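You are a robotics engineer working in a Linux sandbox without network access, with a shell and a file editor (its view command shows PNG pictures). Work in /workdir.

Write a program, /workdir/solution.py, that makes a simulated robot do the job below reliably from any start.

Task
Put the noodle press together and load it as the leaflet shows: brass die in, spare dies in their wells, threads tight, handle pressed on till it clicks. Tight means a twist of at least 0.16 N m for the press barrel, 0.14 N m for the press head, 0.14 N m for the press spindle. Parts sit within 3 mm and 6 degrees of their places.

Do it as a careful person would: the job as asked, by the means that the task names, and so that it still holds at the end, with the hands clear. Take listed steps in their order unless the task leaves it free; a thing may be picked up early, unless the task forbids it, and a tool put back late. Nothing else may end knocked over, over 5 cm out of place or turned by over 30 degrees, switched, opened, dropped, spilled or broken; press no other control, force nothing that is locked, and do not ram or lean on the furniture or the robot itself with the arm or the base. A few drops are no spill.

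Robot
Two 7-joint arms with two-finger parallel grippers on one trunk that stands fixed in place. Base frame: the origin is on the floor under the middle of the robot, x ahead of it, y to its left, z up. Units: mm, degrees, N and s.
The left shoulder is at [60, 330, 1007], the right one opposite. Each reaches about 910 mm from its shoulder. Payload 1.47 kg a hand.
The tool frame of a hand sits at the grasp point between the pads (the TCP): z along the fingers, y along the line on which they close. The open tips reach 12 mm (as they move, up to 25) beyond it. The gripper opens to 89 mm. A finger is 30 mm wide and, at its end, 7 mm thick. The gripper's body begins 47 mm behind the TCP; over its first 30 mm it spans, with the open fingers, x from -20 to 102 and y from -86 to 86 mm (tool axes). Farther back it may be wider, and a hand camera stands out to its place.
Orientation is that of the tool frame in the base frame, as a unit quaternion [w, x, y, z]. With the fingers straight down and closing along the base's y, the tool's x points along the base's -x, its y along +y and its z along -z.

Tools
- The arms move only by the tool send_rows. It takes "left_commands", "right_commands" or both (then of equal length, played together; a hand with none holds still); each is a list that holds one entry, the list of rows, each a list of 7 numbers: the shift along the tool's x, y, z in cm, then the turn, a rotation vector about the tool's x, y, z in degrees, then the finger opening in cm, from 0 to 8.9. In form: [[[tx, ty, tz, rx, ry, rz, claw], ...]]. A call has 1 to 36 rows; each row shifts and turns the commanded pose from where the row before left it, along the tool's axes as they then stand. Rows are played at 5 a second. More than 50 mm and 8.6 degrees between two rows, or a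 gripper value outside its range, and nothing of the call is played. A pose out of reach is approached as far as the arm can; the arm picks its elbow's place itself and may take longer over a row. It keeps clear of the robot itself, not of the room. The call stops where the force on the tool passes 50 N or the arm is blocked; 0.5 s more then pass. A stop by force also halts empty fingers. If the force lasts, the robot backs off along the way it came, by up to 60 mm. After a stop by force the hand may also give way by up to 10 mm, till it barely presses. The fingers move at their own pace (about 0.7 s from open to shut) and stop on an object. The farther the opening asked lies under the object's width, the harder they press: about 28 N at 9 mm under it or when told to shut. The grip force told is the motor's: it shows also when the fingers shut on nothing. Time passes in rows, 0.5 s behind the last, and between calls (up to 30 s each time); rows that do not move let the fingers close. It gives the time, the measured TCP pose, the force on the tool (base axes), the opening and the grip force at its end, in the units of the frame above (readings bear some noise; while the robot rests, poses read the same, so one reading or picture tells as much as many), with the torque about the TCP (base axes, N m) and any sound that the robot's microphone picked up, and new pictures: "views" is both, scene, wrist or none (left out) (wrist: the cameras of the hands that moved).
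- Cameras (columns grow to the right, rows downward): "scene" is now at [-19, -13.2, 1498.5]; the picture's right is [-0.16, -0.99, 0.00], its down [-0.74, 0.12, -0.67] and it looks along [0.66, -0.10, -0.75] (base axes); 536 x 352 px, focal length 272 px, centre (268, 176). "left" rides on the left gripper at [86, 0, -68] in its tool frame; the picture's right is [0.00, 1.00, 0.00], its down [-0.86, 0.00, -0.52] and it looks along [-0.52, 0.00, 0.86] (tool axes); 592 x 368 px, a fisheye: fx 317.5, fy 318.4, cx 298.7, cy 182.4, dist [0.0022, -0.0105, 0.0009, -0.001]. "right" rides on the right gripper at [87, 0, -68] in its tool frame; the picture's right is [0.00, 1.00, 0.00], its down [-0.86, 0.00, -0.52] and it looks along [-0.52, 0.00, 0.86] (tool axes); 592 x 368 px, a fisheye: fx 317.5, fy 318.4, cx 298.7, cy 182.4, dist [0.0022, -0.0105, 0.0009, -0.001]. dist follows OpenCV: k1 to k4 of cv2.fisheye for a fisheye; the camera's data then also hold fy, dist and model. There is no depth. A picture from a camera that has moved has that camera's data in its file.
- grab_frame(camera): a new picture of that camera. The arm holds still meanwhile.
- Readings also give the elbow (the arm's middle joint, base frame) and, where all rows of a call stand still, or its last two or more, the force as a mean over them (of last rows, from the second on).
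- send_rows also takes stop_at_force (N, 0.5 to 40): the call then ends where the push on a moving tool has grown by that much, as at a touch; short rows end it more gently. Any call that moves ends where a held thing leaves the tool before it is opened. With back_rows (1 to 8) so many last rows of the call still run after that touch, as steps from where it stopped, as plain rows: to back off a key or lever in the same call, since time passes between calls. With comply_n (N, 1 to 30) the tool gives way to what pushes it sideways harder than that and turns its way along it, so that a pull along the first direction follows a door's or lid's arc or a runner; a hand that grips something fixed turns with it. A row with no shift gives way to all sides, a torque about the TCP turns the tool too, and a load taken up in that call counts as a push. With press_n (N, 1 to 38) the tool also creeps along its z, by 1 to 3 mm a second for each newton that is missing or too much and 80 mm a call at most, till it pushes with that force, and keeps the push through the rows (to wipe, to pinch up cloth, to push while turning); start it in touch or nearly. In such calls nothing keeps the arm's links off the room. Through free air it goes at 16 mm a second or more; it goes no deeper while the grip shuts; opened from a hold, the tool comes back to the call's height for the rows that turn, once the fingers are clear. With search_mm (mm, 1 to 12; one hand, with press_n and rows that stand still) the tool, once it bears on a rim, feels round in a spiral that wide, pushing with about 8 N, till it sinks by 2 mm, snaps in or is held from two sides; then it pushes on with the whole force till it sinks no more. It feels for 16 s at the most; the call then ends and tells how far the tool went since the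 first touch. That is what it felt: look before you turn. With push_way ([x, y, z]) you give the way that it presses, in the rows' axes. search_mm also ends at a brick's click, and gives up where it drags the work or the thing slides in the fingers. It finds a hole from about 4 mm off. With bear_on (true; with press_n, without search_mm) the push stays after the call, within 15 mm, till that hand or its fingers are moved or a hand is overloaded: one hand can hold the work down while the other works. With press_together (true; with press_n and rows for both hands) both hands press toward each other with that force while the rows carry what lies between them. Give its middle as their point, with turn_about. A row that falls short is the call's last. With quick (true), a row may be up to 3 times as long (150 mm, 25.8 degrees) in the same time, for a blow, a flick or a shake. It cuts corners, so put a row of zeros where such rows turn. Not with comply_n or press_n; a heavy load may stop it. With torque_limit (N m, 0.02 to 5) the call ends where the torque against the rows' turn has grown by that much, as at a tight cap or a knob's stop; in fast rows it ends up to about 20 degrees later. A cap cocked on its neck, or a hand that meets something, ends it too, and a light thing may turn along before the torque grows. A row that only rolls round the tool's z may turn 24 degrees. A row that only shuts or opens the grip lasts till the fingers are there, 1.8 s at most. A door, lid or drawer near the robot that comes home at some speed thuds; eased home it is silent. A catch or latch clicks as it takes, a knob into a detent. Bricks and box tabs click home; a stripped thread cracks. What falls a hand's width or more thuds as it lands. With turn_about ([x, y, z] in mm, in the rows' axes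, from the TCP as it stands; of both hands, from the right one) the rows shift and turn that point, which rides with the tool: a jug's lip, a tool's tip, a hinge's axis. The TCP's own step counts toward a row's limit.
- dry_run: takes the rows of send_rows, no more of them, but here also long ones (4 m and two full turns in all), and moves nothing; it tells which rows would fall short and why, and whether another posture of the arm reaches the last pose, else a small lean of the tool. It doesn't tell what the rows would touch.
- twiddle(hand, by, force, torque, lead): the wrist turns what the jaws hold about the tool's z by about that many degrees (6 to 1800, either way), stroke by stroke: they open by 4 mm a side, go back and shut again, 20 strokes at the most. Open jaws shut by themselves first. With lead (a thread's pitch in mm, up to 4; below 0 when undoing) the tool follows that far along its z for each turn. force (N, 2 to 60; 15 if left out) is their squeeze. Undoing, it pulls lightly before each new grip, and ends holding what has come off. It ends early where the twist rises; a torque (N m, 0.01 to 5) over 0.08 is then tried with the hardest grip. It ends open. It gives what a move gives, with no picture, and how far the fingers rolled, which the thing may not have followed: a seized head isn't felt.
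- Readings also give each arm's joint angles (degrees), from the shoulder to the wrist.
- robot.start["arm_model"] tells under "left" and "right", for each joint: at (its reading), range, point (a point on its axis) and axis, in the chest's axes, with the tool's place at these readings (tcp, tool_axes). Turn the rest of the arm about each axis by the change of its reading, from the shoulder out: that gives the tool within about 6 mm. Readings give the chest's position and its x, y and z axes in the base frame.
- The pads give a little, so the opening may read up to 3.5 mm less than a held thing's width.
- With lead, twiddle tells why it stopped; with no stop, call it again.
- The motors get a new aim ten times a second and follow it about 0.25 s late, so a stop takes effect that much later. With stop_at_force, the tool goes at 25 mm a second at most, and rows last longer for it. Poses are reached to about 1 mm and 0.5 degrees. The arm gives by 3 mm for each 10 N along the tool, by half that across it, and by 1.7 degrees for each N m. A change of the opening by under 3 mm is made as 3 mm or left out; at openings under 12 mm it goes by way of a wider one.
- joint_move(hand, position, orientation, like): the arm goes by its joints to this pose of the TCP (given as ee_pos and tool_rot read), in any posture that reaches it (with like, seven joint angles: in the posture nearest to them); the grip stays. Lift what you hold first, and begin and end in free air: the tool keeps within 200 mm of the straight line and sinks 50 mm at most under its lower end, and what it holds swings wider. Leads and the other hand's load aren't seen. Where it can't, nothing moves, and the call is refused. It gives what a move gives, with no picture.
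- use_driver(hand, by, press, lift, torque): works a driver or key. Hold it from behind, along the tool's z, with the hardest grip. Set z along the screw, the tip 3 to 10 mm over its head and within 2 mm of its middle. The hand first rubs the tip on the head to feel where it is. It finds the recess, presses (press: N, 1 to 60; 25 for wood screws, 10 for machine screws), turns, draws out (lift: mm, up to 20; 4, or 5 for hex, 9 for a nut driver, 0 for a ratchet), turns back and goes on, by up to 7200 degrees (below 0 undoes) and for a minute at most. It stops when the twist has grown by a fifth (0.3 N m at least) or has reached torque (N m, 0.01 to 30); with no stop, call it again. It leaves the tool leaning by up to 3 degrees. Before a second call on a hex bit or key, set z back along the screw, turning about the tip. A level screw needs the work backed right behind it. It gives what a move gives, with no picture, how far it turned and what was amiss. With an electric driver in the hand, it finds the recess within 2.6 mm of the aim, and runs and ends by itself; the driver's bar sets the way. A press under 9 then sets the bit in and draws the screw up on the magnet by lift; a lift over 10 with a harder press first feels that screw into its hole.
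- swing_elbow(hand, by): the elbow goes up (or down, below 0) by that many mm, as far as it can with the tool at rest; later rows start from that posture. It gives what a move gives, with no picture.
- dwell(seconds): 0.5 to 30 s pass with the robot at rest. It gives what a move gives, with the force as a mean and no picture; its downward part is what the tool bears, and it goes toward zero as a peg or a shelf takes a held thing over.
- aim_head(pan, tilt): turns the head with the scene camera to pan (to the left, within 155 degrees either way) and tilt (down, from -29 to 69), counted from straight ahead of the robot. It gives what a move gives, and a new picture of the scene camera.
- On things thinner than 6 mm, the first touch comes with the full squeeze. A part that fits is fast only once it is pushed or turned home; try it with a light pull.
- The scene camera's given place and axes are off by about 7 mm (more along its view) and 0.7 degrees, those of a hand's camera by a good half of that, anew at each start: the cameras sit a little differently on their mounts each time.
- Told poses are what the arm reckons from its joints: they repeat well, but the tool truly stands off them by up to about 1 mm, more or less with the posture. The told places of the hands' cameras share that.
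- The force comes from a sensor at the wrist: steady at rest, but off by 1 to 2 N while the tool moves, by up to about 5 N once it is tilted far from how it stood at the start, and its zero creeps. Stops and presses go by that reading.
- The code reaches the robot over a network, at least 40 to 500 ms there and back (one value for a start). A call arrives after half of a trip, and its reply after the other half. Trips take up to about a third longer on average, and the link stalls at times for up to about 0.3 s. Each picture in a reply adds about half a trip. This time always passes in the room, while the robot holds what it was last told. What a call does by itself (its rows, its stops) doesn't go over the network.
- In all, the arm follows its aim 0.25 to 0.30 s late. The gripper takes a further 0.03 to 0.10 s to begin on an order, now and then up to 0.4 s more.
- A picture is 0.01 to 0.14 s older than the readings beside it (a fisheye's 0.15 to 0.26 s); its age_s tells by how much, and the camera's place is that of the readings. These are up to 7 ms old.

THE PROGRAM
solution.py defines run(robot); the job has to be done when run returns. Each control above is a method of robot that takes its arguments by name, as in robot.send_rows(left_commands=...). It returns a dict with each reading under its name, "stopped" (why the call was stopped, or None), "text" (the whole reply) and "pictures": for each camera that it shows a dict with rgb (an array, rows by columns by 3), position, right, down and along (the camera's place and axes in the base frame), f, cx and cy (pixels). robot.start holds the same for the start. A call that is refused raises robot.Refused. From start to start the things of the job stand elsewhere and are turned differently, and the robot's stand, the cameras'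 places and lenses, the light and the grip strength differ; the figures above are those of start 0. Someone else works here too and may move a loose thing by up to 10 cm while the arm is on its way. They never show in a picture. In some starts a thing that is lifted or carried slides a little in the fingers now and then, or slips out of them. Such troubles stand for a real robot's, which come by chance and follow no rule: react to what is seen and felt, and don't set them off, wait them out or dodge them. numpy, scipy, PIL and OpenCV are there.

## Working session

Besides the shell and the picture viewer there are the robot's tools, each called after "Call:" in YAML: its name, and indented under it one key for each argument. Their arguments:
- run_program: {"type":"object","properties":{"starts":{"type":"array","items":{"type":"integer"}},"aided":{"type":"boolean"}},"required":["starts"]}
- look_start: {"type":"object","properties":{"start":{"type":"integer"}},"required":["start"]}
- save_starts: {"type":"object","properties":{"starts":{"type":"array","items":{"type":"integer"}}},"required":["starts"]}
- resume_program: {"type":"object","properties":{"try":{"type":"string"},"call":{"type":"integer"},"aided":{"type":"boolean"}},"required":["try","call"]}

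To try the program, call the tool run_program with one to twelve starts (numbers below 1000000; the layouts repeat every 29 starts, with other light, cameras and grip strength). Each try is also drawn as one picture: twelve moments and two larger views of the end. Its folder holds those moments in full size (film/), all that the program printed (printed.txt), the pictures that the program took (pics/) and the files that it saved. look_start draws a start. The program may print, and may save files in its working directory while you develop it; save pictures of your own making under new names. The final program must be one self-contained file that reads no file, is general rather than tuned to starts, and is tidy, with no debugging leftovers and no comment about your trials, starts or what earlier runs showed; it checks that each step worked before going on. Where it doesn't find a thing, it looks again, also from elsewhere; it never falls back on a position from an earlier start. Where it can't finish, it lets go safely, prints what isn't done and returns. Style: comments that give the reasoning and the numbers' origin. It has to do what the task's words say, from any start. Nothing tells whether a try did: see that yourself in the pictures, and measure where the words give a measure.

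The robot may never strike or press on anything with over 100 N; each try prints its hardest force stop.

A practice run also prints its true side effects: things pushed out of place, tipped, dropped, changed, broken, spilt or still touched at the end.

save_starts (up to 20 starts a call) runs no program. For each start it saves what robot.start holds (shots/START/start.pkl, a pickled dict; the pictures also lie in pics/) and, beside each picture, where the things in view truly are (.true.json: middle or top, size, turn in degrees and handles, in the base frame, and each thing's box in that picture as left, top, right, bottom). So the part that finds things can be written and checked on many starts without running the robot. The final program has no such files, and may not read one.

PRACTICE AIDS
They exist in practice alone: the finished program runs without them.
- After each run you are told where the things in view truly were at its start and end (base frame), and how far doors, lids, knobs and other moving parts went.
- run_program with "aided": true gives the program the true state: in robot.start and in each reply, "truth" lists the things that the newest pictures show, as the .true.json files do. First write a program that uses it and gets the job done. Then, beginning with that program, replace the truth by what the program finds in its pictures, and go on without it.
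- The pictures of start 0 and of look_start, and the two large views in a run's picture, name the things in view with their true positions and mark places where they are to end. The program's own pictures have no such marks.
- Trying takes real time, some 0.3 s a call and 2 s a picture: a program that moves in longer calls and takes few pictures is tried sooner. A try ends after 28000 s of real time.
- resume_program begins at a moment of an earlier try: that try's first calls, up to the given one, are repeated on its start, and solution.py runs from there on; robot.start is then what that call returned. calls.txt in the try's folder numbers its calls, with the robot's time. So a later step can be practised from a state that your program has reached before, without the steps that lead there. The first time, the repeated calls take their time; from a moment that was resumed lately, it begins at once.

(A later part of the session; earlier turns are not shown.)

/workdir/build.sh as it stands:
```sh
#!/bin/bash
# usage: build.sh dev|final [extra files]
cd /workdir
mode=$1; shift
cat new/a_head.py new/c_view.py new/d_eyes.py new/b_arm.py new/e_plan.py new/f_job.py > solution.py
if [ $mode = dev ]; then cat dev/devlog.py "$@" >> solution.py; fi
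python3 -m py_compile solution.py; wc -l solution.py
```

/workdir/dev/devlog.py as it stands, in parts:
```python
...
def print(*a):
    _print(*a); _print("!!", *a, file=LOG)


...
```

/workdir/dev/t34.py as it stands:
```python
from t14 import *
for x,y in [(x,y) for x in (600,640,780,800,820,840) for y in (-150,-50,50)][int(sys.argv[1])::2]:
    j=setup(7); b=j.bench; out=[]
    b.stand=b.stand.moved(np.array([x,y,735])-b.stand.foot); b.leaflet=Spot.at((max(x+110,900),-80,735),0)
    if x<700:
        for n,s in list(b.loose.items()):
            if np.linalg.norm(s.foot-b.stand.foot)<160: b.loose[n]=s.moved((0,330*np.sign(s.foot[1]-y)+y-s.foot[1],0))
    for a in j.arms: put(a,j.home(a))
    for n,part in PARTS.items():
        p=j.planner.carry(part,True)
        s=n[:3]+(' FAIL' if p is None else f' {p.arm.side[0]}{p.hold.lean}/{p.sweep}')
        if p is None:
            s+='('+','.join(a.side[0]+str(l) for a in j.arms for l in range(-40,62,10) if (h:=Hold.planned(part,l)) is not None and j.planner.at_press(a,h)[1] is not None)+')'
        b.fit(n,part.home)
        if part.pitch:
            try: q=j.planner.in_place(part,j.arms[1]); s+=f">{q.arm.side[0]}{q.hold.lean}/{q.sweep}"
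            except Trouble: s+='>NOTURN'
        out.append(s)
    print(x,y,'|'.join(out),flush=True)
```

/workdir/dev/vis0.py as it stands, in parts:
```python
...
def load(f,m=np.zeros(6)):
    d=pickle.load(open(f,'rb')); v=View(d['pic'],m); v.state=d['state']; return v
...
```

```bash
cd /workdir && cat new/b_arm.py new/d_eyes.py
```

```text
# ---------------------------------------------------------------- the arms

class Arm:
    # By the arm model the wrist lies 247 mm behind the TCP and 76 mm off the tool's axis.  The forearm's
    # axis dips by CRANK against the line from elbow to wrist.  The last 15 mm of reach are slow and soft.
    UPPER, FORE, CRANK = 298, 351, 12.7
    STRETCH = UPPER + FORE - 15
    ROLL = 155      # the last joint turns 175 degrees either way from the arm's own plane

    def __init__(self, robot, side):
        self.robot, self.side = robot, side
        self.sign = 1 if side == "left" else -1
        start = robot.start
        self.shoulder = (np.array(start["chest position"]) + np.array(start["chest axes"]).T
                         @ start["arm_model"][side]["point"][0])
        self.mount = None       # the camera's shift and turn against its told seat
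        self.views = []         # of the last survey
        self.hold = None
        self.heard = []
        self.take(start)
        self.gap = self.read("finger_gap")
        self.sync()

    def take(self, reply):
        self.reply = reply
        if reply.get("heard"):
            self.heard.append(str(reply["heard"]))

    def read(self, key):
        return np.array(self.reply[f"{self.side}_{key}"], float)

    def force(self):
        """The mean over the still rows where the last call had them."""
        return self.read("mean force" if f"{self.side}_mean force" in self.reply else "contact_force")

    def twist(self, point):
        """Torque on the tool about the upright line through this point."""
        return self.read("torque")[2] + np.cross((self.read("ee_pos") - point) / 1000, self.force())[2]

    def hand(self):
        w, x, y, z = self.read("tool_rot")
        return Spot(self.read("ee_pos"), Rotation.from_quat([x, y, z, w]).as_matrix())

    def sync(self):
        """Count further rows from the measured pose, which cancels the arm's sag."""
        self.aim = self.hand()

    def radial(self, point):
        return bearing(point - self.shoulder)

    def posed(self, hand):
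        heading = self.radial(hand.foot) + wrap(bearing(hand.axes[:, 1]) + 90 - self.radial(hand.foot))
        return Pose(hand.foot, heading, np.degrees(np.arctan2(hand.axes[2, 0], -hand.axes[2, 2])))

    def now(self):
        return self.posed(self.hand())

    def aimed(self):
        return self.posed(self.aim)

    def holds(self):
        """Free jaws read up to 0.2 N.  Their pads give by up to 3.5 mm."""
        return self.read("finger_force") > 0.4 and abs(self.read("finger_gap") + 2 - self.hold.part.width) < 5.5

    def check_hold(self):
        if self.hold is not None and not self.holds():
            self.take(self.robot.dwell(seconds=0.5))    # on soft dough the force flickers
            if not self.holds():
                name, self.hold = self.hold.part.name, None
                raise Trouble(f"the {name} is not in the {self.side} hand")

    def flipped(self):
        """Whether the wrist has folded over backward, which takes 150 mm off the reach."""
        return self.read("joint angles")[5] < -25

    def wound(self):
        """Whether the elbow or the wrist has wandered, so that a joint may come to its end."""
        return self.flipped() or np.abs(self.read("joint angles")[[0, 2, 4]]).max() > 70

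    def reaches(self, pose, bend=-15):
        """For each place in `pose`.  With the elbow up, the tool has to point down from the forearm's
        line by at least `bend`: much above that line, the wrist folds over."""
        z = pose.axes[:, 2]
        behind = pose.p - 247 * z - self.shoulder
        out = behind - np.multiply.outer(behind @ z, z)
        wrist = behind - 76 * out / np.linalg.norm(out, axis=-1, keepdims=True)
        span, level = np.linalg.norm(wrist, axis=-1), np.linalg.norm(wrist[..., :2], axis=-1)
        dip = (np.arccos(np.clip((span ** 2 + self.FORE ** 2 - self.UPPER ** 2) / (2 * self.FORE * span), -1, 1))
               - np.arctan2(wrist[..., 2], level) + np.radians(self.CRANK))
        down = -(wrist[..., :2] @ z[:2]) / level * np.sin(dip) - z[2] * np.cos(dip)
        return ((span <= self.STRETCH) & (down >= np.sin(np.radians(bend)))
                & (np.abs(pose.heading - self.radial(pose.p)) <= self.ROLL))

    def play(self, poses, gap=None, rest=0, **options):
        """One row for each pose, then `rest` still rows.  Returns why it stopped, or None."""
        self.gap = self.gap if gap is None else gap
        rows, (p, axes) = [], self.aim
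        for pose in poses:
            # The robot rounds shifts to 0.1 mm; rounding here keeps that from adding up.
            shift = np.round(axes.T @ (pose.p - p), 1)
            turn = np.round(rotvec(axes.T @ pose.axes), 2)
            rows.append([*(shift / 10).tolist(), *turn.tolist(), float(self.gap) / 10])
            p, axes = p + axes @ shift, axes @ turned(turn)
        rows += [[0.0] * 6 + [float(self.gap) / 10]] * rest
        self.aim = Spot(p, axes)
        for first in range(0, len(rows), 36):
            commands = {f"{self.side}_commands": [rows[first:first + 36]]}
            self.take(self.robot.send_rows(**commands, **options))
            if self.reply["stopped"]:
                self.sync()
                break
        stopped = self.reply["stopped"]
        if gap is None:
            self.check_hold()
        return stopped

    def move(self, *ways, step=45, rest=1, **options):
        """Through these poses, in rows of at most `step` mm and 8 degrees."""
        ways, poses = [self.aimed(), *ways], []
        for a, b in zip(ways, ways[1:]):
            rows = max(np.linalg.norm(b.p - a.p) / step, np.hypot(b.heading - a.heading, b.lean - a.lean) / 8)
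            poses += [a.toward(b, share) for share in spaced(0, 1, 1 / max(rows, 1))]
        return self.play(poses, rest=rest, **options)

    def go(self, *ways, **options):
        """A move through free air, which has to arrive."""
        stopped = self.move(*ways, rest=2, **options)
        off = np.linalg.norm(self.hand().foot - ways[-1].p)
        self.sync()
        if stopped or off > 6:
            raise Trouble(f"the {self.side} hand did not arrive ({stopped or f'{off:.0f} mm off'})")

    def settle(self, pose):
        """Take out what the last move left, down to the joints' dead band."""
        for _ in range(2):
            self.sync()
            if np.linalg.norm(self.aim.foot - pose.p) > 0.5:
                self.move(pose)

    def grip(self, gap, hold=None):
        """Set the jaws; `hold` is what they then have to have between them."""
        if self.play([], gap=gap, rest=3):      # a soft part can end the call before the jaws are there
            self.play([], gap=gap, rest=3)
        self.hold = hold
        self.check_hold()
        self.sync()

    def unwind(self, pose):
        """Go by the joints, into the posture with the elbow up and the last joint mid-range."""
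        x, y, z, w = Rotation.from_matrix(pose.axes).as_quat().tolist()
        radial = float(self.radial(pose.p))
        like = [-self.sign * radial, 35, 0, 90, 0, 55, self.sign * (pose.heading - radial)]
        self.take(self.robot.joint_move(hand=self.side, position=pose.p.tolist(),
                                        orientation=[w, x, y, z], like=[float(a) for a in like]))
        self.sync()

    def look(self):
        picture = self.robot.grab_frame(camera=self.side)["pictures"][self.side]
        mount = np.zeros(6) if self.mount is None else self.mount
        return View(picture, self.hand().foot, float(self.read("finger_gap")), mount)


def route(bench, arm, goal, gap):
    """The cheapest way to `goal`, on a grid that is strung along the straight way.  Every step
    costs its length times a toll.  The toll keeps 20 to 30 mm from things; it keeps an empty hand
    above the tallest loose part.  A load may fall: it is kept low, off the table's edge and within reach."""
    start, hold = arm.now(), arm.hold
    balls = np.vstack([hand_balls(hold.part.width), hold.balls()]) if hold else hand_balls(max(arm.gap, gap))
    ahead, (levels, rest) = (goal.p - start.p) * (1, 1, 0), divmod(goal.p[2] - start.p[2], 14)
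    turn = np.hypot(goal.heading - start.heading, goal.lean - start.lean)
    line = [start.toward(goal._replace(p=start.p + ahead + rest * UP), share) for share in
            np.linspace(0, 1, int(max(np.linalg.norm(ahead) / (20 if hold else 30), turn / 7, 2)) + 2)]
    side = unit(bearing(ahead) + 90 if np.linalg.norm(ahead) > 60 else arm.radial(start.p))
    offsets = lattice(np.arange(-6, 7), np.arange(-30, 31)) @ np.array([23 * side, 14 * UP])
    first, last = len(offsets) // 2, len(offsets) // 2 + int(levels)

    def heights(pose):
        return pose.p[..., 2] + (balls[:, :3] @ pose.axes[2] - balls[:, 3]).min() - bench.table

    lowest = max(min(heights(start), heights(goal)) - 7, 8) if hold else 8    # a load dips below neither end
    toll, room = np.full((2, len(line), len(offsets)), np.inf)
    for i, pose in enumerate(line):
        pose = pose.moved(offsets)
        height = heights(pose)
        usable = arm.reaches(pose) & (height > lowest) & (height < 310)
        usable[first] |= i == 0
        usable[last] |= i == len(line) - 1
        pose, height = pose._replace(p=pose.p[usable]), height[usable]
        room[i, usable] = free = bench.clearance(pose, balls)
        toll[i, usable] = 1 + 300 * (free < 3) + (
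            (np.maximum(22 - free, 0) / 3) ** 2 + height / 15
            + np.abs(pose.p[:, 0] - np.clip(pose.p[:, 0], min(start.p[0], goal.p[0], 650), 700)) / 12 if hold else
            (np.maximum(30 - free, 0) / 6) ** 2 + np.maximum(110 - height, 0) / 25)

    shape, toll, room = (len(line), 13, 61), toll.ravel(), room.ravel()
    points = (np.array([pose.p for pose in line])[:, None] + offsets).reshape(-1, 3)
    nodes = np.flatnonzero(np.isfinite(toll))
    reached = np.array(np.unravel_index(nodes, shape)).T[:, None] + lattice((0, 1), (-1, 0, 1), (-1, 0, 1))
    inside = ((reached >= 0) & (reached < shape)).all(2)
    a, b = nodes[np.nonzero(inside)[0]], np.ravel_multi_index(reached[inside].T, shape)
    cost = (np.linalg.norm(points[a] - points[b], axis=1) + 3) * (toll[a] + toll[b])
    _, before = dijkstra(coo_matrix((cost, (a, b)), (len(toll),) * 2), indices=first, return_predecessors=True)
    path = [len(toll) - len(offsets) + last]
    while before[path[0]] >= 0:
        path.insert(0, before[path[0]])
    if path[0] != first or room[path].min() < min(3, room[first] - 2, room[path[-1]] - 2):
        raise Trouble(f"no free way for the {arm.side} hand")
    ways = np.array([[*points[node], *line[node // len(offsets)][1:]] for node in path])
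    ways[1:-1] = (ways[:-2] + 2 * ways[1:-1] + ways[2:]) / 4    # round off the grid's corners
    return [Pose(way[:3], *way[3:]) for way in ways[1:]]


def stamp(image, cell, pattern, ways):
    """Where on a map, and turned to which of `ways`, a pattern fits best: (score, row, column, way).
    The pattern is a sum of boxes (middle x, half x, half y, weight)."""
    size = int(max(np.hypot(abs(x) + dx, dy) for x, dx, dy, _ in pattern) / cell)
    around = lattice(*[np.arange(-size, size + 1) * cell] * 2, [0])
    best = []
    for way in ways:
        x, y, _ = (around @ turned(way * UP)).T
        kernel = sum(weight * ((np.abs(x - middle) < dx) & (np.abs(y) < dy))
                     for middle, dx, dy, weight in pattern).reshape(2 * size + 1, -1)
        scores = cv2.filter2D(np.float32(image), -1, kernel / kernel[kernel > 0].sum(),
                              borderType=cv2.BORDER_CONSTANT)
        best.append((scores.max(), *np.unravel_index(scores.argmax(), scores.shape), way))
    return max(best)


class Eyes:
    """Keeps the bench up to date from pictures."""
    CELL = 3.0      # of the chart, which covers all of the table that the hands reach
    XS, YS = np.arange(400, 1100, CELL), np.arange(-720, 720, CELL)

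    def __init__(self, bench):
        self.bench = bench
        self.fallen = set()     # parts that need not be upright on the table any more
        self.before = {}        # for each part: the last survey's views and spots from before it was taken

    # ---- the cameras ----

    @staticmethod
    def seat(views):
        """A camera's shift from its told seat, by where it sees its own fingers."""
        shifts = lattice(np.arange(-8, 8.1), np.arange(-8, 8.1), np.arange(-12, 12.1, 1.5))
        scores = sum(view.agreement(finger_edges(view.gap)[::3], view.hand, -shifts @ view.told.T, 2, False)[0]
                     for view in views)

        def mount(x):
            return np.r_[shifts[scores.argmax()] + x, 0, 0, 0]

        def scene(x):
            for view in views:
                view.mounted(mount(x))
            return [(view, lambda view=view: finger_edges(view.gap), view.hand) for view in views]

        x = fit(scene, (5, 5, 5), (5, 3, 2))
        scene(x)
        return mount(x)

    def calibrate(self, views, mount):
        """The camera's mount and the stand's spot that suit the fingers and the stand in all of
        these views.  The spreads are those that the robot's description gives."""
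        shape, stand, others = self.bench.press(), self.bench.stand, self.bench.tubes("stand")
        found = []
        for view in views:
            sight = Sight(shape, [view], others)
            own = sight.track(stand, 12, (3, 3, 3, 1))
            if sight.likeness(own)[0] < SEEN + 0.1:
                raise Trouble("the stand is no longer where it was")
            found += [view.snap(view.visible(shape, own, others, 2)[0], own, 2),
                      view.snap(finger_edges(view.gap), view.hand, 2)]

        def scene(x):
            at, rows = Spot.at(stand.foot + x[6:9], stand.way + x[9]), []
            for view in views:
                view.mounted(mount + x[:6])
                rows += [(view, lambda view=view: view.visible(shape, at, others, 2)[0], at),
                         (view, lambda view=view: finger_edges(view.gap), view.hand)]
            return rows

        x = fit(scene, (3, 3, 3, 0.5, 0.5, 0.5, 5, 5, 5, 1), (12, 3, 2, 2), found)
        at = scene(x)[0][2]
        if min(Sight(shape, [view], others).likeness(at)[0] for view in views) < SEEN + 0.1:
            raise Trouble("the views of the stand do not agree")
        return mount + x[:6], at

    # ---- the whole table ----

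    def survey(self, views):
        """The pictures are laid on the table's plane; their median is a chart of its colours."""
        bench = self.bench
        points = lattice(self.XS, self.YS, [bench.table + 7]).reshape(len(self.XS), len(self.YS), 3)
        chart = np.ma.median(np.ma.stack([view.tints(points) for view in views]), axis=0).filled(0)
        points = points - 7 * UP

        # The leaflet is a white card, so a long straight border between wood and white.  The
        # near part of the chart is left out, since the table's edge looks much the same.
        score, *cell, way = stamp(np.sign(chart[..., 2] - 0.15) * (points[..., 0] > 580), self.CELL,
                                  [(15, 15, LEAFLET[0], 1), (-15, 15, LEAFLET[0], -1)], range(-45, 46))
        bench.leaflet = Spot.at(points[tuple(cell)], way) if score > 1.2 else None      # of at most 2

        # The stand is a green plate with wood all round it and a pale label on one side.
        sight = Sight(bench.press(), views, np.zeros((0, 8)))
        _, *cell, way = stamp(chart[..., 1] > 0.35, self.CELL, [
            (0, PLATE[0] + 12, PLATE[1] + 12, -1), (0, *PLATE[:2], 2), (*LABEL, -2)], range(-180, 180, 3))
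        guesses = [Spot.at(points[tuple(cell)], way)] + [bench.stand] * (bench.stand is not None)
        stand = max((sight.track(guess, 8, (3, 3, 0, 3)) for guess in guesses),
                    key=lambda spot: sight.likeness(spot)[0])
        if sight.likeness(stand)[0] < SEEN:
            raise Trouble("the stand is not to be seen")
        bench.stand = stand

        # Whatever else stands out from the wood around it may be a part.
        ground = cv2.medianBlur(np.uint8(np.clip(chart * 100 + 128, 0, 255)), 45) / 100 - 1.28
        relief = cv2.GaussianBlur(np.linalg.norm((chart - ground) * (0.6, 1, 1), axis=2), (0, 0), 2)
        peaks = points[(relief == cv2.dilate(relief, np.ones((15, 15)))) & (relief > 0.08)]
        self.find_parts(views, peaks[(peaks[:, 0] > 470) & (peaks[:, 0] < 1000)])
        self.before.update({name: (views, list(bench.loose.values())) for name in LOOKS if name not in self.fallen})

    def past(self, name, sight, spot):
        """A part on its side shows little more than straight lines, as do the label and the table's edge.
        So what could be taken for it before it fell is counted against it, unless a part stood there."""
        views, stood = self.before.get(name, ([], []))
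        middle = spot.place(sight.shape.middle)
        bare = all(np.linalg.norm((middle - other.foot)[:2]) > sight.shape.middle[2] + 40 for other in stood)
        return sight._replace(views=views if bare and 45 < spot.tilt < 150 else [])

    def rate(self, name, sight, spot):
        """About 1 for a thing that shows its usual share of edges and has its usual colour."""
        usual, *colour = LOOKS[name]
        off = np.linalg.norm((sight.tint(spot) - colour) * (0.5, 1, 1)) / (0.7 + np.linalg.norm(colour))
        old = max(self.past(name, sight, spot).likeness(spot)[0], 0)
        return min((sight.likeness(spot)[0] - old) / usual, 1) - 1.4 * off

    def find_parts(self, views, places):
        bench, kept = self.bench, {}
        for name, spot in bench.loose.items():
            sight = Sight(SHAPES[name], views, bench.tubes(name))
            spot = sight.track(spot, 5, (2, 2, 0, 3 * self.oblong(name, spot)))
            if self.rate(name, sight, spot) > 0.5:
                kept[name] = spot
        bench.loose = kept
        wanted = [name for name in LOOKS if name not in kept and name not in bench.fitted]
        places = list(places[bench.room(places + 8 * UP) > 0])
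        # The stand drowns on the chart whatever has fallen on or beside it.
        beside = list(bench.stand.place(np.vstack([lattice((-95, -32, 32, 95), range(-130, 131, 65), [0]),
                                                   lattice((-30, 30), (-68, 0, 68), [PLATE[2] + 1])])))

        found, others = [], bench.tubes()
        shifts = lattice(*[np.arange(-36, 37, 3.0)] * 2, [0])   # a peak may lie at a part's end
        for name in wanted:
            fallen, sight = name in self.fallen, Sight(SHAPES[name], views, others)
            tilts = (0, *PARTS[name].lies) if fallen else (0,)
            if name == "spindle":   # with one end on the stand's plate, it leans by up to 18 degrees
                tilts = (*tilts, 66, 102) * fallen
            for place, tilt in product(places + beside * fallen, tilts):
                ways = range(0, 360, 12) if tilt % 180 else range(0, 180, 12) if name == "handle" else [0]
                spots = [resting(name, place, way, tilt) for way in ways]
                old = self.past(name, sight, spots[0]).near(place).scores(spots, shifts)
                spot, rough = sight.near(place).search(spots, shifts, np.maximum(old, 0))
                if rough > 0.4 * LOOKS[name][0]:
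                    spot = sight.refine(spot, (3, 3, 3 * fallen, 5 * self.oblong(name, spot)))
                    found.append((self.rate(name, sight, spot), name, spot))
        # The surest first; nothing can lie where something else has been found.
        best = {}
        for score, name, spot in sorted(found, key=lambda row: -row[0]):
            if score > 0.2 and name not in best and bench.room(spot.place([SHAPES[name].middle]))[0] > 4:
                best[name], bench.loose[name] = score, spot

        # The spindle stands in its holder, and a part may have fallen onto its own opening.
        for name in wanted:
            spots = [bench.loose["holder"]] if name == "spindle" and "holder" in bench.loose else []
            if name in self.fallen:
                part = PARTS[name]
                heights = [part.rest if part.pitch else part.home] + [part.rim] * (name not in WELLS)
                spots += [Spot.at(bench.target(name, height)) for height in heights]
            for spot in spots:
                sight = Sight(SHAPES[name], views, bench.tubes(name))
                spot = sight.track(spot, 5, (2, 2, 0, 5 * self.oblong(name, spot)),
                                   range(0, 180, 12) if name == "handle" else [0])
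                score = self.rate(name, sight, spot)
                if score > best.get(name, 0.2):
                    best[name], bench.loose[name] = score, spot

    # ---- single things, from close by ----

    @staticmethod
    def oblong(name, spot):
        """Whether it can be seen which way the thing points."""
        return name == "handle" or 1 < spot.tilt < 179

    def locate(self, view, name, span):
        """A loose part's spot, and its likeness there."""
        spot, shape = self.bench.loose[name], SHAPES[name]
        oblong = self.oblong(name, spot)
        if name == "spindle" and self.bench.in_holder(spot):
            shape = Shape(np.vstack([shape.tubes, SHAPES["holder"].tubes]))     # which shows better
        sight = Sight(shape, [view], self.bench.tubes(name, "holder"))
        # The wide search keeps a part that has been moved a little from passing for one that has not.
        spots = [sight.track(spot, reach, (3, 3, 0, 5 * oblong), range(-42, 43, 7) if oblong else [0])
                 for reach in {min(span, 6), span}]
        return max(((spot, sight.likeness(spot)[0]) for spot in spots), key=lambda row: row[1])

    def refit(self, view, hold=None):
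        """Measure the press anew, from where the hand works on it."""
        bench = self.bench
        others = bench.tubes("stand")
        if hold is not None:
            others = np.vstack([others, hold.spot(view.hand).tubes(SHAPES[hold.part.name])])
        sight = Sight(bench.press(), [view], others)
        stand = sight.track(bench.stand, 8, (3, 3, 0, 1))
        if sight.likeness(stand)[0] < SEEN:
            raise Trouble("the press is no longer where it was")
        bench.stand = stand

    def slide(self, view, hold):
        """The hold as it is now.  One picture tells nothing of depth, so this rests on a part
        sliding downward; what is under 2.5 mm is the picture's own doubt, and is left to touch."""
        name, spot = hold.part.name, hold.spot(view.hand)
        sight = Sight(SHAPES[name], [view], np.zeros((0, 8)))
        found = sight.refine(sight.search([spot], np.arange(-hold.part.slack, 4, 0.5)[:, None] * UP)[0], (0, 0, 3))
        # What lies below the part is round too, so the new place has to show it clearly better.
        better = sight.likeness(found)[0] > max(SEEN, sight.likeness(spot)[0] + 0.08)
        return hold.measured(view.hand, found) if better and spot.foot[2] - found.foot[2] > 2.5 else hold

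    def study(self, views, name):
        """Measure a fallen part in all its freedoms, since it may lean on something."""
        bench, shape, spot = self.bench, SHAPES[name], self.bench.loose[name]
        sight = Sight(shape, views, bench.tubes(name, "holder"))
        turns = range(-90, 91, 10) if self.oblong(name, spot) else [0]
        spot = sight.track(spot, 10, (3, 3, 3, 5 * self.oblong(name, spot)), turns)
        tips = [tip * unit(way) for tip in range(0, 181, 15)
                for way in spaced(0, 360, 16 / (np.sin(np.radians(tip)) + 0.04))]
        shifts = lattice(*[np.arange(-10.5, 11, 1.5)] * 2, np.arange(-20, 20.1, 2))
        rough = sorted((sight.search([sight.stepped(spot, 0, tip)], shifts)[0] for tip in tips), key=sight.evidence)
        spot = max((sight.refine(start, (3, 3, 3, 3, 8, 8)) for start in [spot] + rough[-15:]), key=sight.evidence)
        if sight.likeness(spot)[0] < 0.5 * LOOKS[name][0]:
            raise Trouble(f"the {name} is no longer where it was")
        middle, top = spot.place(shape.middle), self.top(views, name, spot)
        tilt = np.degrees(np.arccos(top[2]))
        spot = Spot.at(middle - shape.middle[2] * top, bearing(top), tilt)
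        flat = bench.settled(name, spot)
        off = (middle - flat.place(shape.middle))[2]
        # Tilts are good to 8 degrees, heights to 3 mm.
        bench.loose[name] = spot if abs(tilt - flat.tilt) > 8 else flat.moved(off * (abs(off) > 4) * UP)

    def top(self, views, name, spot):
        """Where the top of a part points that has this outline.  Only the threaded ones show it."""
        bar, _, top = spot.axes.T
        if name != "handle":
            return top if PARTS[name].pitch else top * np.sign(top[2])
        if abs(bar[2]) > 0.7:       # on its end, it is as it was set down
            return top * np.sign(top @ self.bench.loose[name].axes[:, 2])
        # The hub's top is plain.  Rolled onto its side, the handle is dealt with as if upside down.
        face = np.mean([self.face(view, spot.place((0, 0, 10)) + 10 * UP, 7)[0] for view in views])
        return (UP - bar[2] * bar) / np.linalg.norm(bar[:2]) * (1 if abs(top[2]) > 0.7 and face < 0.085 else -1)

    @staticmethod
    def face(view, top, half):
        """How spotted and how red the level square round this point is."""
        steps = np.arange(-half, half + 0.1, 0.5)
        tints = view.tints(top + lattice(steps, steps, [0]).reshape(len(steps), -1, 3)).data
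        light = cv2.GaussianBlur(tints[..., 0], (0, 0), 1.5)
        return np.std(light - cv2.GaussianBlur(light, (0, 0), 6)), -np.median(tints[..., 1])

    def seated(self, view, name):
        """Whether a part is seen in its place.  An empty opening is as round as the part, so its
        face has to tell: dies have holes, the piston is red, and none is green like the stand.
        The bounds lie about midway between the faces that they tell apart."""
        bench, part = self.bench, PARTS[name]
        bench.fitted.pop(name, None)
        spot = Spot.at(bench.target(name, part.home))
        sight = Sight(SHAPES[name], [view], bench.tubes(name))
        found = sight.track(spot, 6, (2, 2, 0, 0))
        spotted, red = self.face(view, found.foot + part.height * UP, 13)
        if (sight.likeness(found)[0] < 0.5 * LOOKS[name][0] or red < -0.3
                or (spotted > 0.038, red > 0.1) != (name.endswith("die"), name == "piston")):
            return False
        # Tubes centre their parts; a shallow well may not.  The task allows 3 mm.
        if name in WELLS and np.linalg.norm(found.foot - spot.foot) > 2.5:
            bench.loose[name] = found
            return False
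        bench.fit(name, part.home)
        return True
```

```bash
cd /workdir/dev && export OMP_NUM_THREADS=1 OPENBLAS_NUM_THREADS=1 && cat t14.py && (cd .. && ./build.sh dev) && (time python3 t34.py 0 > /tmp/t34_0.txt 2>&1 & python3 t34.py 1 > /tmp/t34_1.txt 2>&1; wait); sort /tmp/t34_0.txt /tmp/t34_1.txt
```

```text
from lib import *
L=pickle.load(open('/workdir/dev/layouts.pkl','rb'))
LONG = {"stand": "noodle press stand", "barrel": "press barrel", "dough": "dough roll", "piston": "press piston","head": "press head", "spindle": "press spindle", "handle": "press handle"}
class R: pass
def setup(i):
    r=R(); r.start=pickle.load(open(f'/workdir/shots/{i}/start.pkl','rb')); j=Job(r); b=j.bench; K=L[i]
    b.stand=true_spot(K[LONG['stand']],'stand'); b.loose={n:true_spot(K[LONG.get(n,n)],n) for n in PARTS}; b.loose['holder']=b.loose['spindle']
    b.leaflet=Spot.at((max(K[LONG['handle']]['centre'][0]+45,K[LONG['head']]['centre'][0]+45,b.stand.foot[0]+130),-80,735),0)
    return j
def put(arm,pose):
    q=Rotation.from_matrix(pose.axes).as_quat(); arm.reply=dict(arm.reply); arm.reply[arm.side+'_ee_pos']=pose.p; arm.reply[arm.side+'_tool_rot']=[q[3],*q[:3]]; arm.sync()
if __name__=='__main__':
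  for i in range(int(sys.argv[1]),29,2):
    j=setup(i); b=j.bench; out=[]; tp=tr=0; worst=99
    for a in j.arms: put(a,j.home(a))
    def go(arm,pose,gap):
        global tr,worst
        t0=time.time()
        try:
            ways=route(b,arm,pose,gap)
            balls=np.vstack([hand_balls(arm.hold.part.width), arm.hold.balls()]) if arm.hold else hand_balls(gap)
            worst=min([worst]+[b.clearance(w,balls)[0] for w in ways[1:-1]])
        except Trouble as e: out.append('ROUTE!')
        tr+=time.time()-t0; put(arm,pose); arm.gap=gap
    for n,part in PARTS.items():
        t0=time.time(); p=j.planner.carry(part,True); tp+=time.time()-t0
        if p is None: out.append(n+' FAIL'); b.fit(n,part.home); continue
        arm=p.arm; g=p.grasp(b.loose[n]); s=f"{n[:3]} {arm.side[0]}{p.hold.lean:+d} {g.heading-arm.radial(g.p):+.0f} {p.sweep or round(p.put.heading-arm.radial(p.put.p))}"+(f" o{p.opening:.0f}" if n=='handle' else '')
        go(arm,j.backed(arm,g.moved(p.rise()),80),p.opening); go(arm,g.moved(p.rise()),p.opening)
        del b.loose[n]; arm.hold=p.hold; put(arm,g.moved((11+17*(n=="spindle"))*UP))
        go(arm,p.hold.pose(b.target(n,part.hover),p.put.heading),0)
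        arm.hold=None; b.fit(n,part.home,p.put.heading-60); put(arm,p.put.moved(p.rise())); arm.gap=part.width+12
        if part.pitch:
            q=j.planner.in_place(part,arm); s+=f">{q.arm.side[0]}{q.hold.lean}/{q.sweep}"
        go(arm,j.home(arm),60); out.append(s)
    print(i,'|'.join(out),f'{tp:.0f}s {tr:.0f}s room {worst:.0f}')
1973 solution.py
600 -150 bra l10/0|bar l16/120>r10/120|dou FAIL(l10,l20,l30,l40,l50,r-20,r-10,r0,r10,r20,r30,r40)|pis r10/0|hea l16/100>r10/120|spi r10/120>r10/120|han r10/110|bla l-19/0|sil r-19/0
600 -50 bra l10/0|bar l10/120>r10/120|dou r-10/0|pis r10/0|hea l10/120>r10/120|spi r10/120>r10/120|han r10/110|bla l-19/0|sil r-19/0
600 50 bra r-10/0|bar l10/120>r10/120|dou r10/0|pis r10/0|hea l10/120>r10/120|spi r10/120>r10/120|han r10/110|bla l-19/0|sil r-19/0
640 -150 bra l13/0|bar l19/80>r10/120|dou r-13/0|pis r10/0|hea l22/80>r10/120|spi r10/120>r10/120|han r10/110|bla l-19/0|sil r-19/0
640 -50 bra l10/0|bar l10/120>r10/120|dou r10/0|pis r10/0|hea l10/120>r10/120|spi r10/120>r10/120|han r10/110|bla l-19/0|sil r-19/0
640 50 bra r10/0|bar l10/120>r10/120|dou r10/0|pis r10/0|hea l10/120>r10/120|spi r13/120>r13/120|han r13/110|bla l-19/0|sil r-19/0
780 -150 bra r10/0|bar FAIL(r20,r30,r40,r50)>r19/100|dou r16/0|pis r13/0|hea r34/120>r22/100|spi r22/80>r22/80|han r31/110|bla l-31/0|sil r-22/0
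780 -50 bra r19/0|bar l40/80>r25/80|dou r22/0|pis r22/0|hea l43/80>r28/80|spi r31/80>r31/80|han r46/110|bla l-19/0|sil r-22/0
780 50 bra l19/0|bar l25/80>l25/80|dou r31/0|pis r31/0|hea l28/80>l28/80|spi r46/80>l31/80|han FAIL(l50)|bla l-19/0|sil r-37/0
800 -150 bra r16/0|bar FAIL(r30,r40,r50)>r22/80|dou r19/0|pis r19/0|hea r34/100>r28/100|spi r28/80>r28/80|han r40/110|bla l-37/0|sil r-31/0
800 -50 bra r22/0|bar l49/80>r31/80|dou r25/0|pis r25/0|hea r34/80>r34/80|spi r37/80>r37/80|han r55/110|bla l-22/0|sil r-37/0
800 50 bra l22/0|bar l31/80>l31/80|dou l25/0|pis r37/0|hea l34/80>l34/80|spi r52/80>l37/80|han FAIL(l60)|bla l-19/0|sil r-37/0
820 -150 bra r19/0|bar FAIL(r30,r40,r50)>r28/80|dou r25/0|pis r22/0|hea r34/80>r31/80|spi r34/80>r34/80|han r49/110|bla l40/0|sil r-37/0
820 -50 bra r28/0|bar FAIL(l60,r40,r50)>r40/80|dou r31/0|pis r31/0|hea r40/80>r40/80|spi r43/80>r43/80|han FAIL()|bla l-31/0|sil r-37/0
820 50 bra l28/0|bar l40/80>l40/80|dou l31/0|pis r40/0|hea l40/80>l40/80|spi r61/80>l43/80|han FAIL()|bla l-22/0|sil r49/0
840 -150 bra r25/0|bar FAIL(r40,r50)>r37/80|dou r28/0|pis r28/0|hea r37/80>r37/80|spi r40/80>r40/80|han r61/110|bla l46/0|sil r46/0
840 -50 bra r34/0|bar FAIL(r50)>r46/80|dou r37/0|pis r34/0|hea r49/80>r49/80|spi r52/80>NOTURN|han FAIL()|bla l-37/0|sil r49/0
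840 50 bra l34/0|bar l46/80>l46/80|dou l37/0|pis r46/0|hea l49/80>l49/80|spi FAIL(l60)>NOTURN|han FAIL()|bla l-22/0|sil r49/0
real	0m36.830s
user	0m29.708s
sys	0m6.744s
```

```bash
cd /workdir/dev && python3 - <<'E'
import pickle
L=pickle.load(open('layouts.pkl','rb'))
import numpy as np
S=np.array([L[i]['noodle press stand']['centre'] for i in range(29)])
print(S.round())
E
cd /workdir; ls runs | tail -5; ls runs/077* | head
```

```text
[[725. -60. 765.]
 [688. -41. 765.]
 [692. -53. 765.]
 [692. -50. 765.]
 [691. -54. 765.]
 [722. -51. 765.]
 [742. -47. 765.]
 [732. -53. 765.]
 [724. -65. 765.]
 [726. -50. 765.]
 [705. -49. 765.]
 [684. -53. 765.]
 [695. -43. 765.]
 [724. -62. 765.]
 [686. -43. 765.]
 [745. -27. 765.]
 [695. -37. 765.]
 [677. -46. 765.]
 [674. -42. 765.]
 [685. -52. 765.]
 [708. -46. 765.]
 [765. -48. 765.]
 [698. -65. 765.]
 [714. -48. 765.]
 [670. -47. 765.]
 [711. -49. 765.]
 [745. -44. 765.]
 [692. -51. 765.]
 [702. -49. 765.]]
077_start65
077_start66
077_start67
077_start68
077_start69
runs/077_start58:
calls.txt
film
film.png
log.txt
pics
printed.txt
solution.py
v001_r_survey_.pkl
v001_r_survey_.png
```

```bash
cd /workdir && cat new/c_view.py; ./build.sh final; awk 'length>120' solution.py; python3 -m pyflakes solution.py 2>&1 | head; grep -n -i -E 'trial|earlier|run [0-9]|start [0-9]|debug|truth|open\(' solution.py; cp -r new new_v8; cp solution.py final_v8.py
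```

```text
# ---------------------------------------------------------------- pictures

SEEN = 0.3      # a likeness halfway between a thing's and that of the bare table


def hidden(points, eye, tubes):
    """Which points have one of these tubes between them and the eye."""
    length = np.linalg.norm(tubes[:, 3:6] - tubes[:, :3], axis=1)
    axis = (tubes[:, 3:6] - tubes[:, :3]) / length[:, None]
    start, ray = points[:, None] - tubes[:, :3], (eye - points)[:, None]
    h, dh = (start * axis).sum(2), (ray * axis).sum(2) + 1e-9
    start, ray = start - h[..., None] * axis, ray - dh[..., None] * axis
    # The tubes are shrunk by 0.2 mm, so that they do not hide their own edges.
    first, last = np.sort(np.clip([(0.2 - h) / dh, (length - 0.2 - h) / dh], 0, 1), axis=0)
    a, b, c = (ray * ray).sum(2) + 1e-9, (start * ray).sum(2), (start * start).sum(2)
    near, enter, leave = (np.sqrt(np.abs(c + 2 * b * t + a * t * t))
                          for t in (np.clip(-b / a, first, last), first, last))
    solid = (tubes[:, 7] == 0) | (np.maximum(enter, leave) > tubes[:, 7] + 0.2)
    return ((last > first) & (near < tubes[:, 6] - 0.2) & solid).any(1)


def dotted(a, b, spacing):
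    """Points along a line, each with the line's direction."""
    a, b = np.array(a, float), np.array(b, float)
    length = np.linalg.norm(b - a)
    count = max(1, int(length / spacing))
    share = (np.arange(count)[:, None] + 0.5) / count
    return np.hstack([a + (b - a) * share, np.tile((b - a) / length, (count, 1))])


def outline(shape, eye, spacing):
    """The edges that a shape shows to `eye`, all in its own axes: points with their directions."""
    edges = []
    for *ends, outer, inner in shape.tubes:
        a, b = np.reshape(ends, (2, 3))
        axis = (b - a) / np.linalg.norm(b - a)
        front = eye - a - (eye - a) @ axis * axis + 1e-9
        distance = np.linalg.norm(front)
        front = front / distance
        side = np.cross(axis, front)
        for end, radius in product((a, b), (outer, inner)):
            angle = np.linspace(0, 2 * np.pi, int(2 * np.pi * radius / spacing), endpoint=False)
            c, s = np.cos(angle)[:, None], np.sin(angle)[:, None]
            edges.append(np.hstack([end + radius * (c * front + s * side), c * side - s * front]))
        if distance > outer:
            c = outer / distance
            for s in (-1, 1):
                flank = outer * (c * front + s * np.sqrt(1 - c * c) * side)
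                edges.append(dotted(a + flank, b + flank, spacing))
    if shape.plate:
        square = np.array([(1, 1), (-1, 1), (-1, -1), (1, -1), (1, 1)])
        plate, label = square * PLATE[:2], square * LABEL[1:] + (LABEL[0], 0)
        for a, b in zip(plate, plate[1:]):
            # A side that faces the eye ends at its rounded lower edge, 4 mm off the table.
            z = 4 if (eye[:2] - a) @ (a + b) > 0 else PLATE[2]
            edges.append(dotted((*a, z), (*b, z), spacing))
        edges += [dotted((*a, PLATE[2] + 0.5), (*b, PLATE[2] + 0.5), spacing)
                  for a, b in zip(label, label[1:])]
    edges = np.vstack(edges)
    return edges[~hidden(edges[:, :3], eye, shape.tubes)]


def finger_edges(gap):
    """The edges of both fingers that the hand's camera sees against the table, in tool axes."""
    lines = [((-14.1, -0.2, -33), (-14.1, -0.2, -3)), ((-12, -0.2, -1.4), (12, -0.2, -1.4)),
             ((15, 3, -1.3), (15, 6, -1.3)), ((15, 7.2, -2), (15, 7.2, -15)),
             ((15, 9.7, -20), (15, 9.7, -35))]
    ends = np.array(lines) + (0, gap / 2, tip(gap))
    return np.vstack([dotted(*(pair * (1, s, 1)), 0.7) for pair in ends for s in (-1, 1)])


class View:
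    """A picture of a hand's camera."""
    # Where the camera is told to sit in tool axes, and its right, down and along as columns.
    SEAT = np.array([86.3, 0, -67.4])
    AXES = np.array([[0, -0.8557, -0.5175], [1, 0, 0], [0, -0.5175, 0.8557]])
    # Brightness and two colour contrasts: brass and dough differ from wood more in hue.
    CHANNELS = np.array([[1 / 3, 1 / 3, 1 / 3], [1.2, -1.2, 0], [0.4, 0.4, -0.8]], np.float32)

    def __init__(self, picture, tcp, gap, mount):
        self.picture, self.gap = picture, gap
        self.told = np.column_stack([picture[key] for key in ("right", "down", "along")])
        self.hand = Spot(tcp, self.told @ self.AXES.T)
        self.rgb = picture["rgb"].astype(np.float32)
        self.wood = np.median(self.rgb[:240:4, 60:-60:4].reshape(-1, 3), axis=0)
        self.sharp = cv2.GaussianBlur(self.rgb @ self.CHANNELS.T, (0, 0), 0.7)
        self.mounted(mount)

    def mounted(self, mount):
        """Set the camera's shift and turn against its told seat."""
        self.eye = self.hand.place(self.SEAT) + self.told @ mount[:3]
        self.frame = self.told @ turned(mount[3:])
        self.kept = {}

    def project(self, points):
        """Pixels as complex numbers, by the fisheye model of OpenCV."""
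        lens = self.picture
        x, y, z = np.moveaxis((points - self.eye) @ self.frame, -1, 0)
        r = np.hypot(x, y) + 1e-9
        angle = np.arctan2(r, z)
        bent = angle * np.polyval([*lens["dist"][::-1], 1], np.minimum(angle, 1.3) ** 2) / r
        return lens["cx"] + lens["f"] * bent * x + 1j * (lens["cy"] + lens["fy"] * bent * y)

    @staticmethod
    def sample(image, pixels):
        pixels = np.atleast_2d(pixels)
        return cv2.remap(image, np.float32(pixels.real), np.float32(pixels.imag), cv2.INTER_LINEAR)

    def free(self):
        """1 in the picture, 0 on the fingers and their links."""
        if "free" not in self.kept:
            self.kept["free"] = free = np.ones(self.rgb.shape[:2], np.float32)
            boxes = [(16, (-1, 8), (-18, 0)), (16, (-1, 11), (-42, -16)),
                     (17, (2, 22), (-58, -38)), (17, (4, 45), (-85, -56))]
            for (x, ys, zs), s in product(boxes, (-1, 1)):
                corners = (lattice((-x, x), ys, zs) + (0, self.gap / 2, tip(self.gap))) * (1, s, 1)
                pixels = self.project(self.hand.place(corners))
                cv2.fillConvexPoly(free, cv2.convexHull(np.int32(np.c_[pixels.real, pixels.imag])), 0)
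        return self.kept["free"]

    def tints(self, points):
        """Brightness, greenness and blueness at these points, as logarithms against the wood that
        fills most of the picture: that takes out light and colour cast.  Unseen ones are masked."""
        pixels = self.project(points)
        tints = np.log((self.sample(self.rgb, pixels) + 15) / (self.wood + 15))
        tints = tints @ np.array([[1 / 3, -1, -1], [1 / 3, 1, 0], [1 / 3, 0, 1]])
        return np.ma.array(tints, mask=np.dstack([self.sample(self.free(), pixels) < 0.99] * 3))

    def field(self, blur, masked):
        """For each pixel the direction of its edge, as a doubled angle whose size goes to 1 from
        a contrast of about a tenth on; then a 1 to count the pixel."""
        if (blur, masked) not in self.kept:
            smooth = cv2.GaussianBlur(self.sharp, (0, 0), blur)
            dy, dx = np.gradient(smooth, axis=(0, 1))
            faint = 0.04 * (smooth[..., 0] + 30) / np.hypot(blur, 1)
            square = ((dx + 1j * dy) ** 2).sum(2) / ((dx * dx + dy * dy).sum(2) + faint ** 2)
            field = np.float32(np.dstack([square.real, square.imag, np.ones(square.shape)]))
            self.kept[blur, masked] = field * self.free()[..., None] if masked else field
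        return self.kept[blur, masked]

    def traced(self, edges, spot):
        """The pixels of these edge points, and the directions across the edges there."""
        pixels = self.project(spot.place(edges[:, :3]))
        along = self.project(spot.place(edges[:, :3] + 0.1 * edges[:, 3:])) - pixels
        return pixels, 1j * along / (np.abs(along) + 1e-9)

    def agreement(self, edges, spot, shifts, blur, masked):
        """For each shift of a thing: the summed agreement of the picture's edge directions with
        these edges (1 along, -1 across), and how many of them are in sight."""
        pixels, across = self.traced(edges, spot)
        world = spot.place(edges[:, :3])
        # Exact for the edges' middle, and to first order for the others against it.
        middle = world.mean(0)
        slope = np.array([self.project(world + step) - pixels for step in np.eye(3)])
        common = self.project(middle + shifts) - self.project(middle)
        found = self.sample(self.field(blur, masked),
                            pixels + common[:, None] + shifts @ (slope - slope.mean(1)[:, None]))
        double = np.complex64(across ** 2)
        return found[..., 0] @ double.real + found[..., 1] @ double.imag, found[..., 2].sum(1)

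    def visible(self, shape, spot, others, spacing, fingers=True):
        """The edges of a thing that neither the tubes `others` nor the fingers hide, and how
        many there would be without them.  What is between the fingers is in front of them."""
        edges = outline(shape, spot.local(self.eye), spacing)
        world = spot.place(edges[:, :3])
        seen = ~hidden(world, self.eye, others)
        if fingers:
            pixels, free = self.project(world), self.free()
            between = np.abs(self.hand.local(world)[:, 1]) < self.gap / 2 + 1
            seen &= np.where(between, self.sample(np.ones_like(free), pixels)[0], self.sample(free, pixels)[0]) > 0.99
        return edges[seen], len(edges)

    def snap(self, edges, spot, reach):
        """For each edge point the strongest edge of the picture within `reach` pixels across it:
        the points that have one, its pixels and the directions across."""
        pixels, across = self.traced(edges, spot)
        if not len(edges):
            return edges[:, :3], pixels, across
        steps = np.arange(-reach - 1, reach + 1.01, 0.5)
        profile = sum(self.sample(self.sharp, pixels[:, None] + (steps + 1j * aside) * across[:, None])
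                      for aside in (-1.2, 0, 1.2)) / 3
        strength = np.linalg.norm(np.gradient(profile, axis=1), axis=2)
        strength /= profile[..., 0].mean(1, keepdims=True) + 30
        peak = np.zeros(strength.shape, bool)
        peak[:, 1:-1] = (strength[:, 1:-1] >= strength[:, :-2]) & (strength[:, 1:-1] > strength[:, 2:])
        # All clear edges count alike, so that the nearest of them is taken.
        weight = peak * np.minimum(strength, 0.08) * np.exp(-0.5 * (steps / (0.7 * reach)) ** 2)
        best = np.clip(weight.argmax(1), 1, len(steps) - 2)
        a, b, c = (strength[np.arange(len(best)), best + k] for k in (-1, 0, 1))
        offset = steps[best] + 0.25 * (a - c) / np.minimum(a - 2 * b + c, -1e-9)
        good = (weight.max(1) > 0) & (b > 0.012)    # above the wood's grain
        return edges[good, :3], (pixels + offset * across)[good], across[good]


def fit(scene, spread, reaches, found=None):
    """The numbers x, within about `spread` of zero, that lay models on the pictures' edges.
    `scene(x)` lists (view, function that gives the edges, spot).  Each round pairs the edges
    anew within its reach, but the first one may be given its pairs."""
    spread = np.array(spread, float)
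    x = np.zeros(len(spread))
    for reach in reaches:
        found = found or [view.snap(edges(), spot, reach) for view, edges, spot in scene(x)]

        def misses(x):
            return np.concatenate([((view.project(spot.place(points)) - pixels) * across.conj()).real
                                   for (view, _, spot), (points, pixels, across) in zip(scene(x), found)])

        for _ in range(3):      # Gauss-Newton with Cauchy's weights, which ignore wrong pairs
            miss = misses(x)
            slope = np.array([(misses(x + 0.01 * step) - miss) / 0.01 for step in np.eye(len(x))])
            weighted = slope / (1 + (4 * miss / reach) ** 2)
            x = x - np.linalg.solve(weighted @ slope.T + np.diag(spread ** -2),
                                    weighted @ miss + x / spread ** 2)
        found = None
    return x


class Sight(NamedTuple):
    """A shape, the pictures that it is sought in, and the tubes that may hide it."""
    shape: Shape
    views: list
    others: np.ndarray

    def likeness(self, spot):
        """How well the pictures show it there (up to 1), and how many pictures' worth of it is in
        sight.  The 0.15 keeps a mere sliver from scoring."""
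        total = count = 0.0
        for view in self.views:
            edges, whole = view.visible(self.shape, spot, self.others, 2.0)
            if len(edges):
                total += view.agreement(edges, spot, np.zeros((1, 3)), 1.0, False)[0][0] / whole
                count += len(edges) / whole
        return total / (count + 0.15), count

    def evidence(self, spot):
        """How much of the pictures' edges it explains there, counting what is likelier than not
        to be its own.  By likeness alone, the side of a thing that has the fewest edges would win."""
        edges = [view.visible(self.shape, spot, self.others, 2.0)[0] for view in self.views]
        return sum(view.agreement(own, spot, np.zeros((1, 3)), 1.0, False)[0][0] - SEEN * len(own)
                   for view, own in zip(self.views, edges) if len(own))

    def scores(self, spots, shifts):
        """The rough likeness of each of these spots with each of these shifts."""
        total, count = np.zeros((2, len(spots), len(shifts)))
        wide = np.abs(shifts).max() > 20    # then the fingers hide other edges at each shift
        for (i, spot), view in product(enumerate(spots), self.views):
            edges, whole = view.visible(self.shape, spot, self.others[:0] if wide else self.others, 3.5, not wide)
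            if len(edges):
                agree, seen = view.agreement(edges, spot, shifts, 1.5, wide)
                total[i] += agree / whole
                count[i] += seen / whole
        return total / (count + 0.15)

    def search(self, spots, shifts, less=0):
        """The best of these spots with the best of these shifts, and its score."""
        scores = self.scores(spots, shifts) - less
        i, j = np.unravel_index(scores.argmax(), scores.shape)
        return spots[i].moved(shifts[j]), scores[i, j]

    def near(self, place):
        """With only the four pictures that show this place best."""
        return self._replace(views=sorted(self.views, key=lambda view: np.linalg.norm(view.eye - place))[:4])

    def stepped(self, spot, shift, turn):
        """The spot, shifted and then turned about its middle by a rotation vector."""
        axes = turned(turn) @ spot.axes
        return Spot(spot.place(self.shape.middle) + shift - axes @ self.shape.middle, axes)

    def refine(self, spot, spread):
        """The spot, fitted in x, y, z, turn and, if `spread` goes on, tip about x and y.
        `spread` tells how far each is to be expected."""
        free = np.flatnonzero(spread)

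        def placed(x):
            step = np.zeros(6)
            step[free] = x
            return self.stepped(spot, step[:3], step[[4, 5, 3]])

        def scene(x):
            at = placed(x)
            return [(view, lambda view=view: view.visible(self.shape, at, self.others, 1.5)[0], at)
                    for view in self.views]

        return placed(fit(scene, np.array(spread)[free], (4, 2.5, 2)))

    def track(self, spot, span, spread, turns=(0,)):
        """Search level within `span`, at each of these turns, then refine."""
        steps = np.linspace(-span, span, 2 * min(span, 14) + 1)
        spots = [self.stepped(spot, 0, turn * UP) for turn in turns]
        return self.refine(self.search(spots, lattice(steps, steps, [0]))[0], spread)

    def tint(self, spot):
        """Its colour.  Points inside it lie within its outline from any side.  Glare
        bleaches the metal parts, so the brighter half of the pictures is left out."""
        cloud = lattice(np.linspace(0.25, 0.75, 3), *[np.linspace(-0.45, 0.45, 5)] * 2)
        points = np.vstack([t[:3] + cloud[:, :1] * (t[3:6] - t[:3])
                            + t[6] * cloud[:, 1:] @ np.linalg.svd([t[3:6] - t[:3]])[2][1:]
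                            for t in spot.tubes(self.shape) if np.linalg.norm(t[3:6] - t[:3]) > 3])
        each = [np.ma.compress_rows(view.tints(points)[0]) for view in self.views]
        each = sorted(tuple(np.median(tints, axis=0)) for tints in each if len(tints) > 8)
        return np.median(each[:(len(each) + 1) // 2], axis=0) if each else np.zeros(3)
1854 solution.py
python3.13: No module named pyflakes
```

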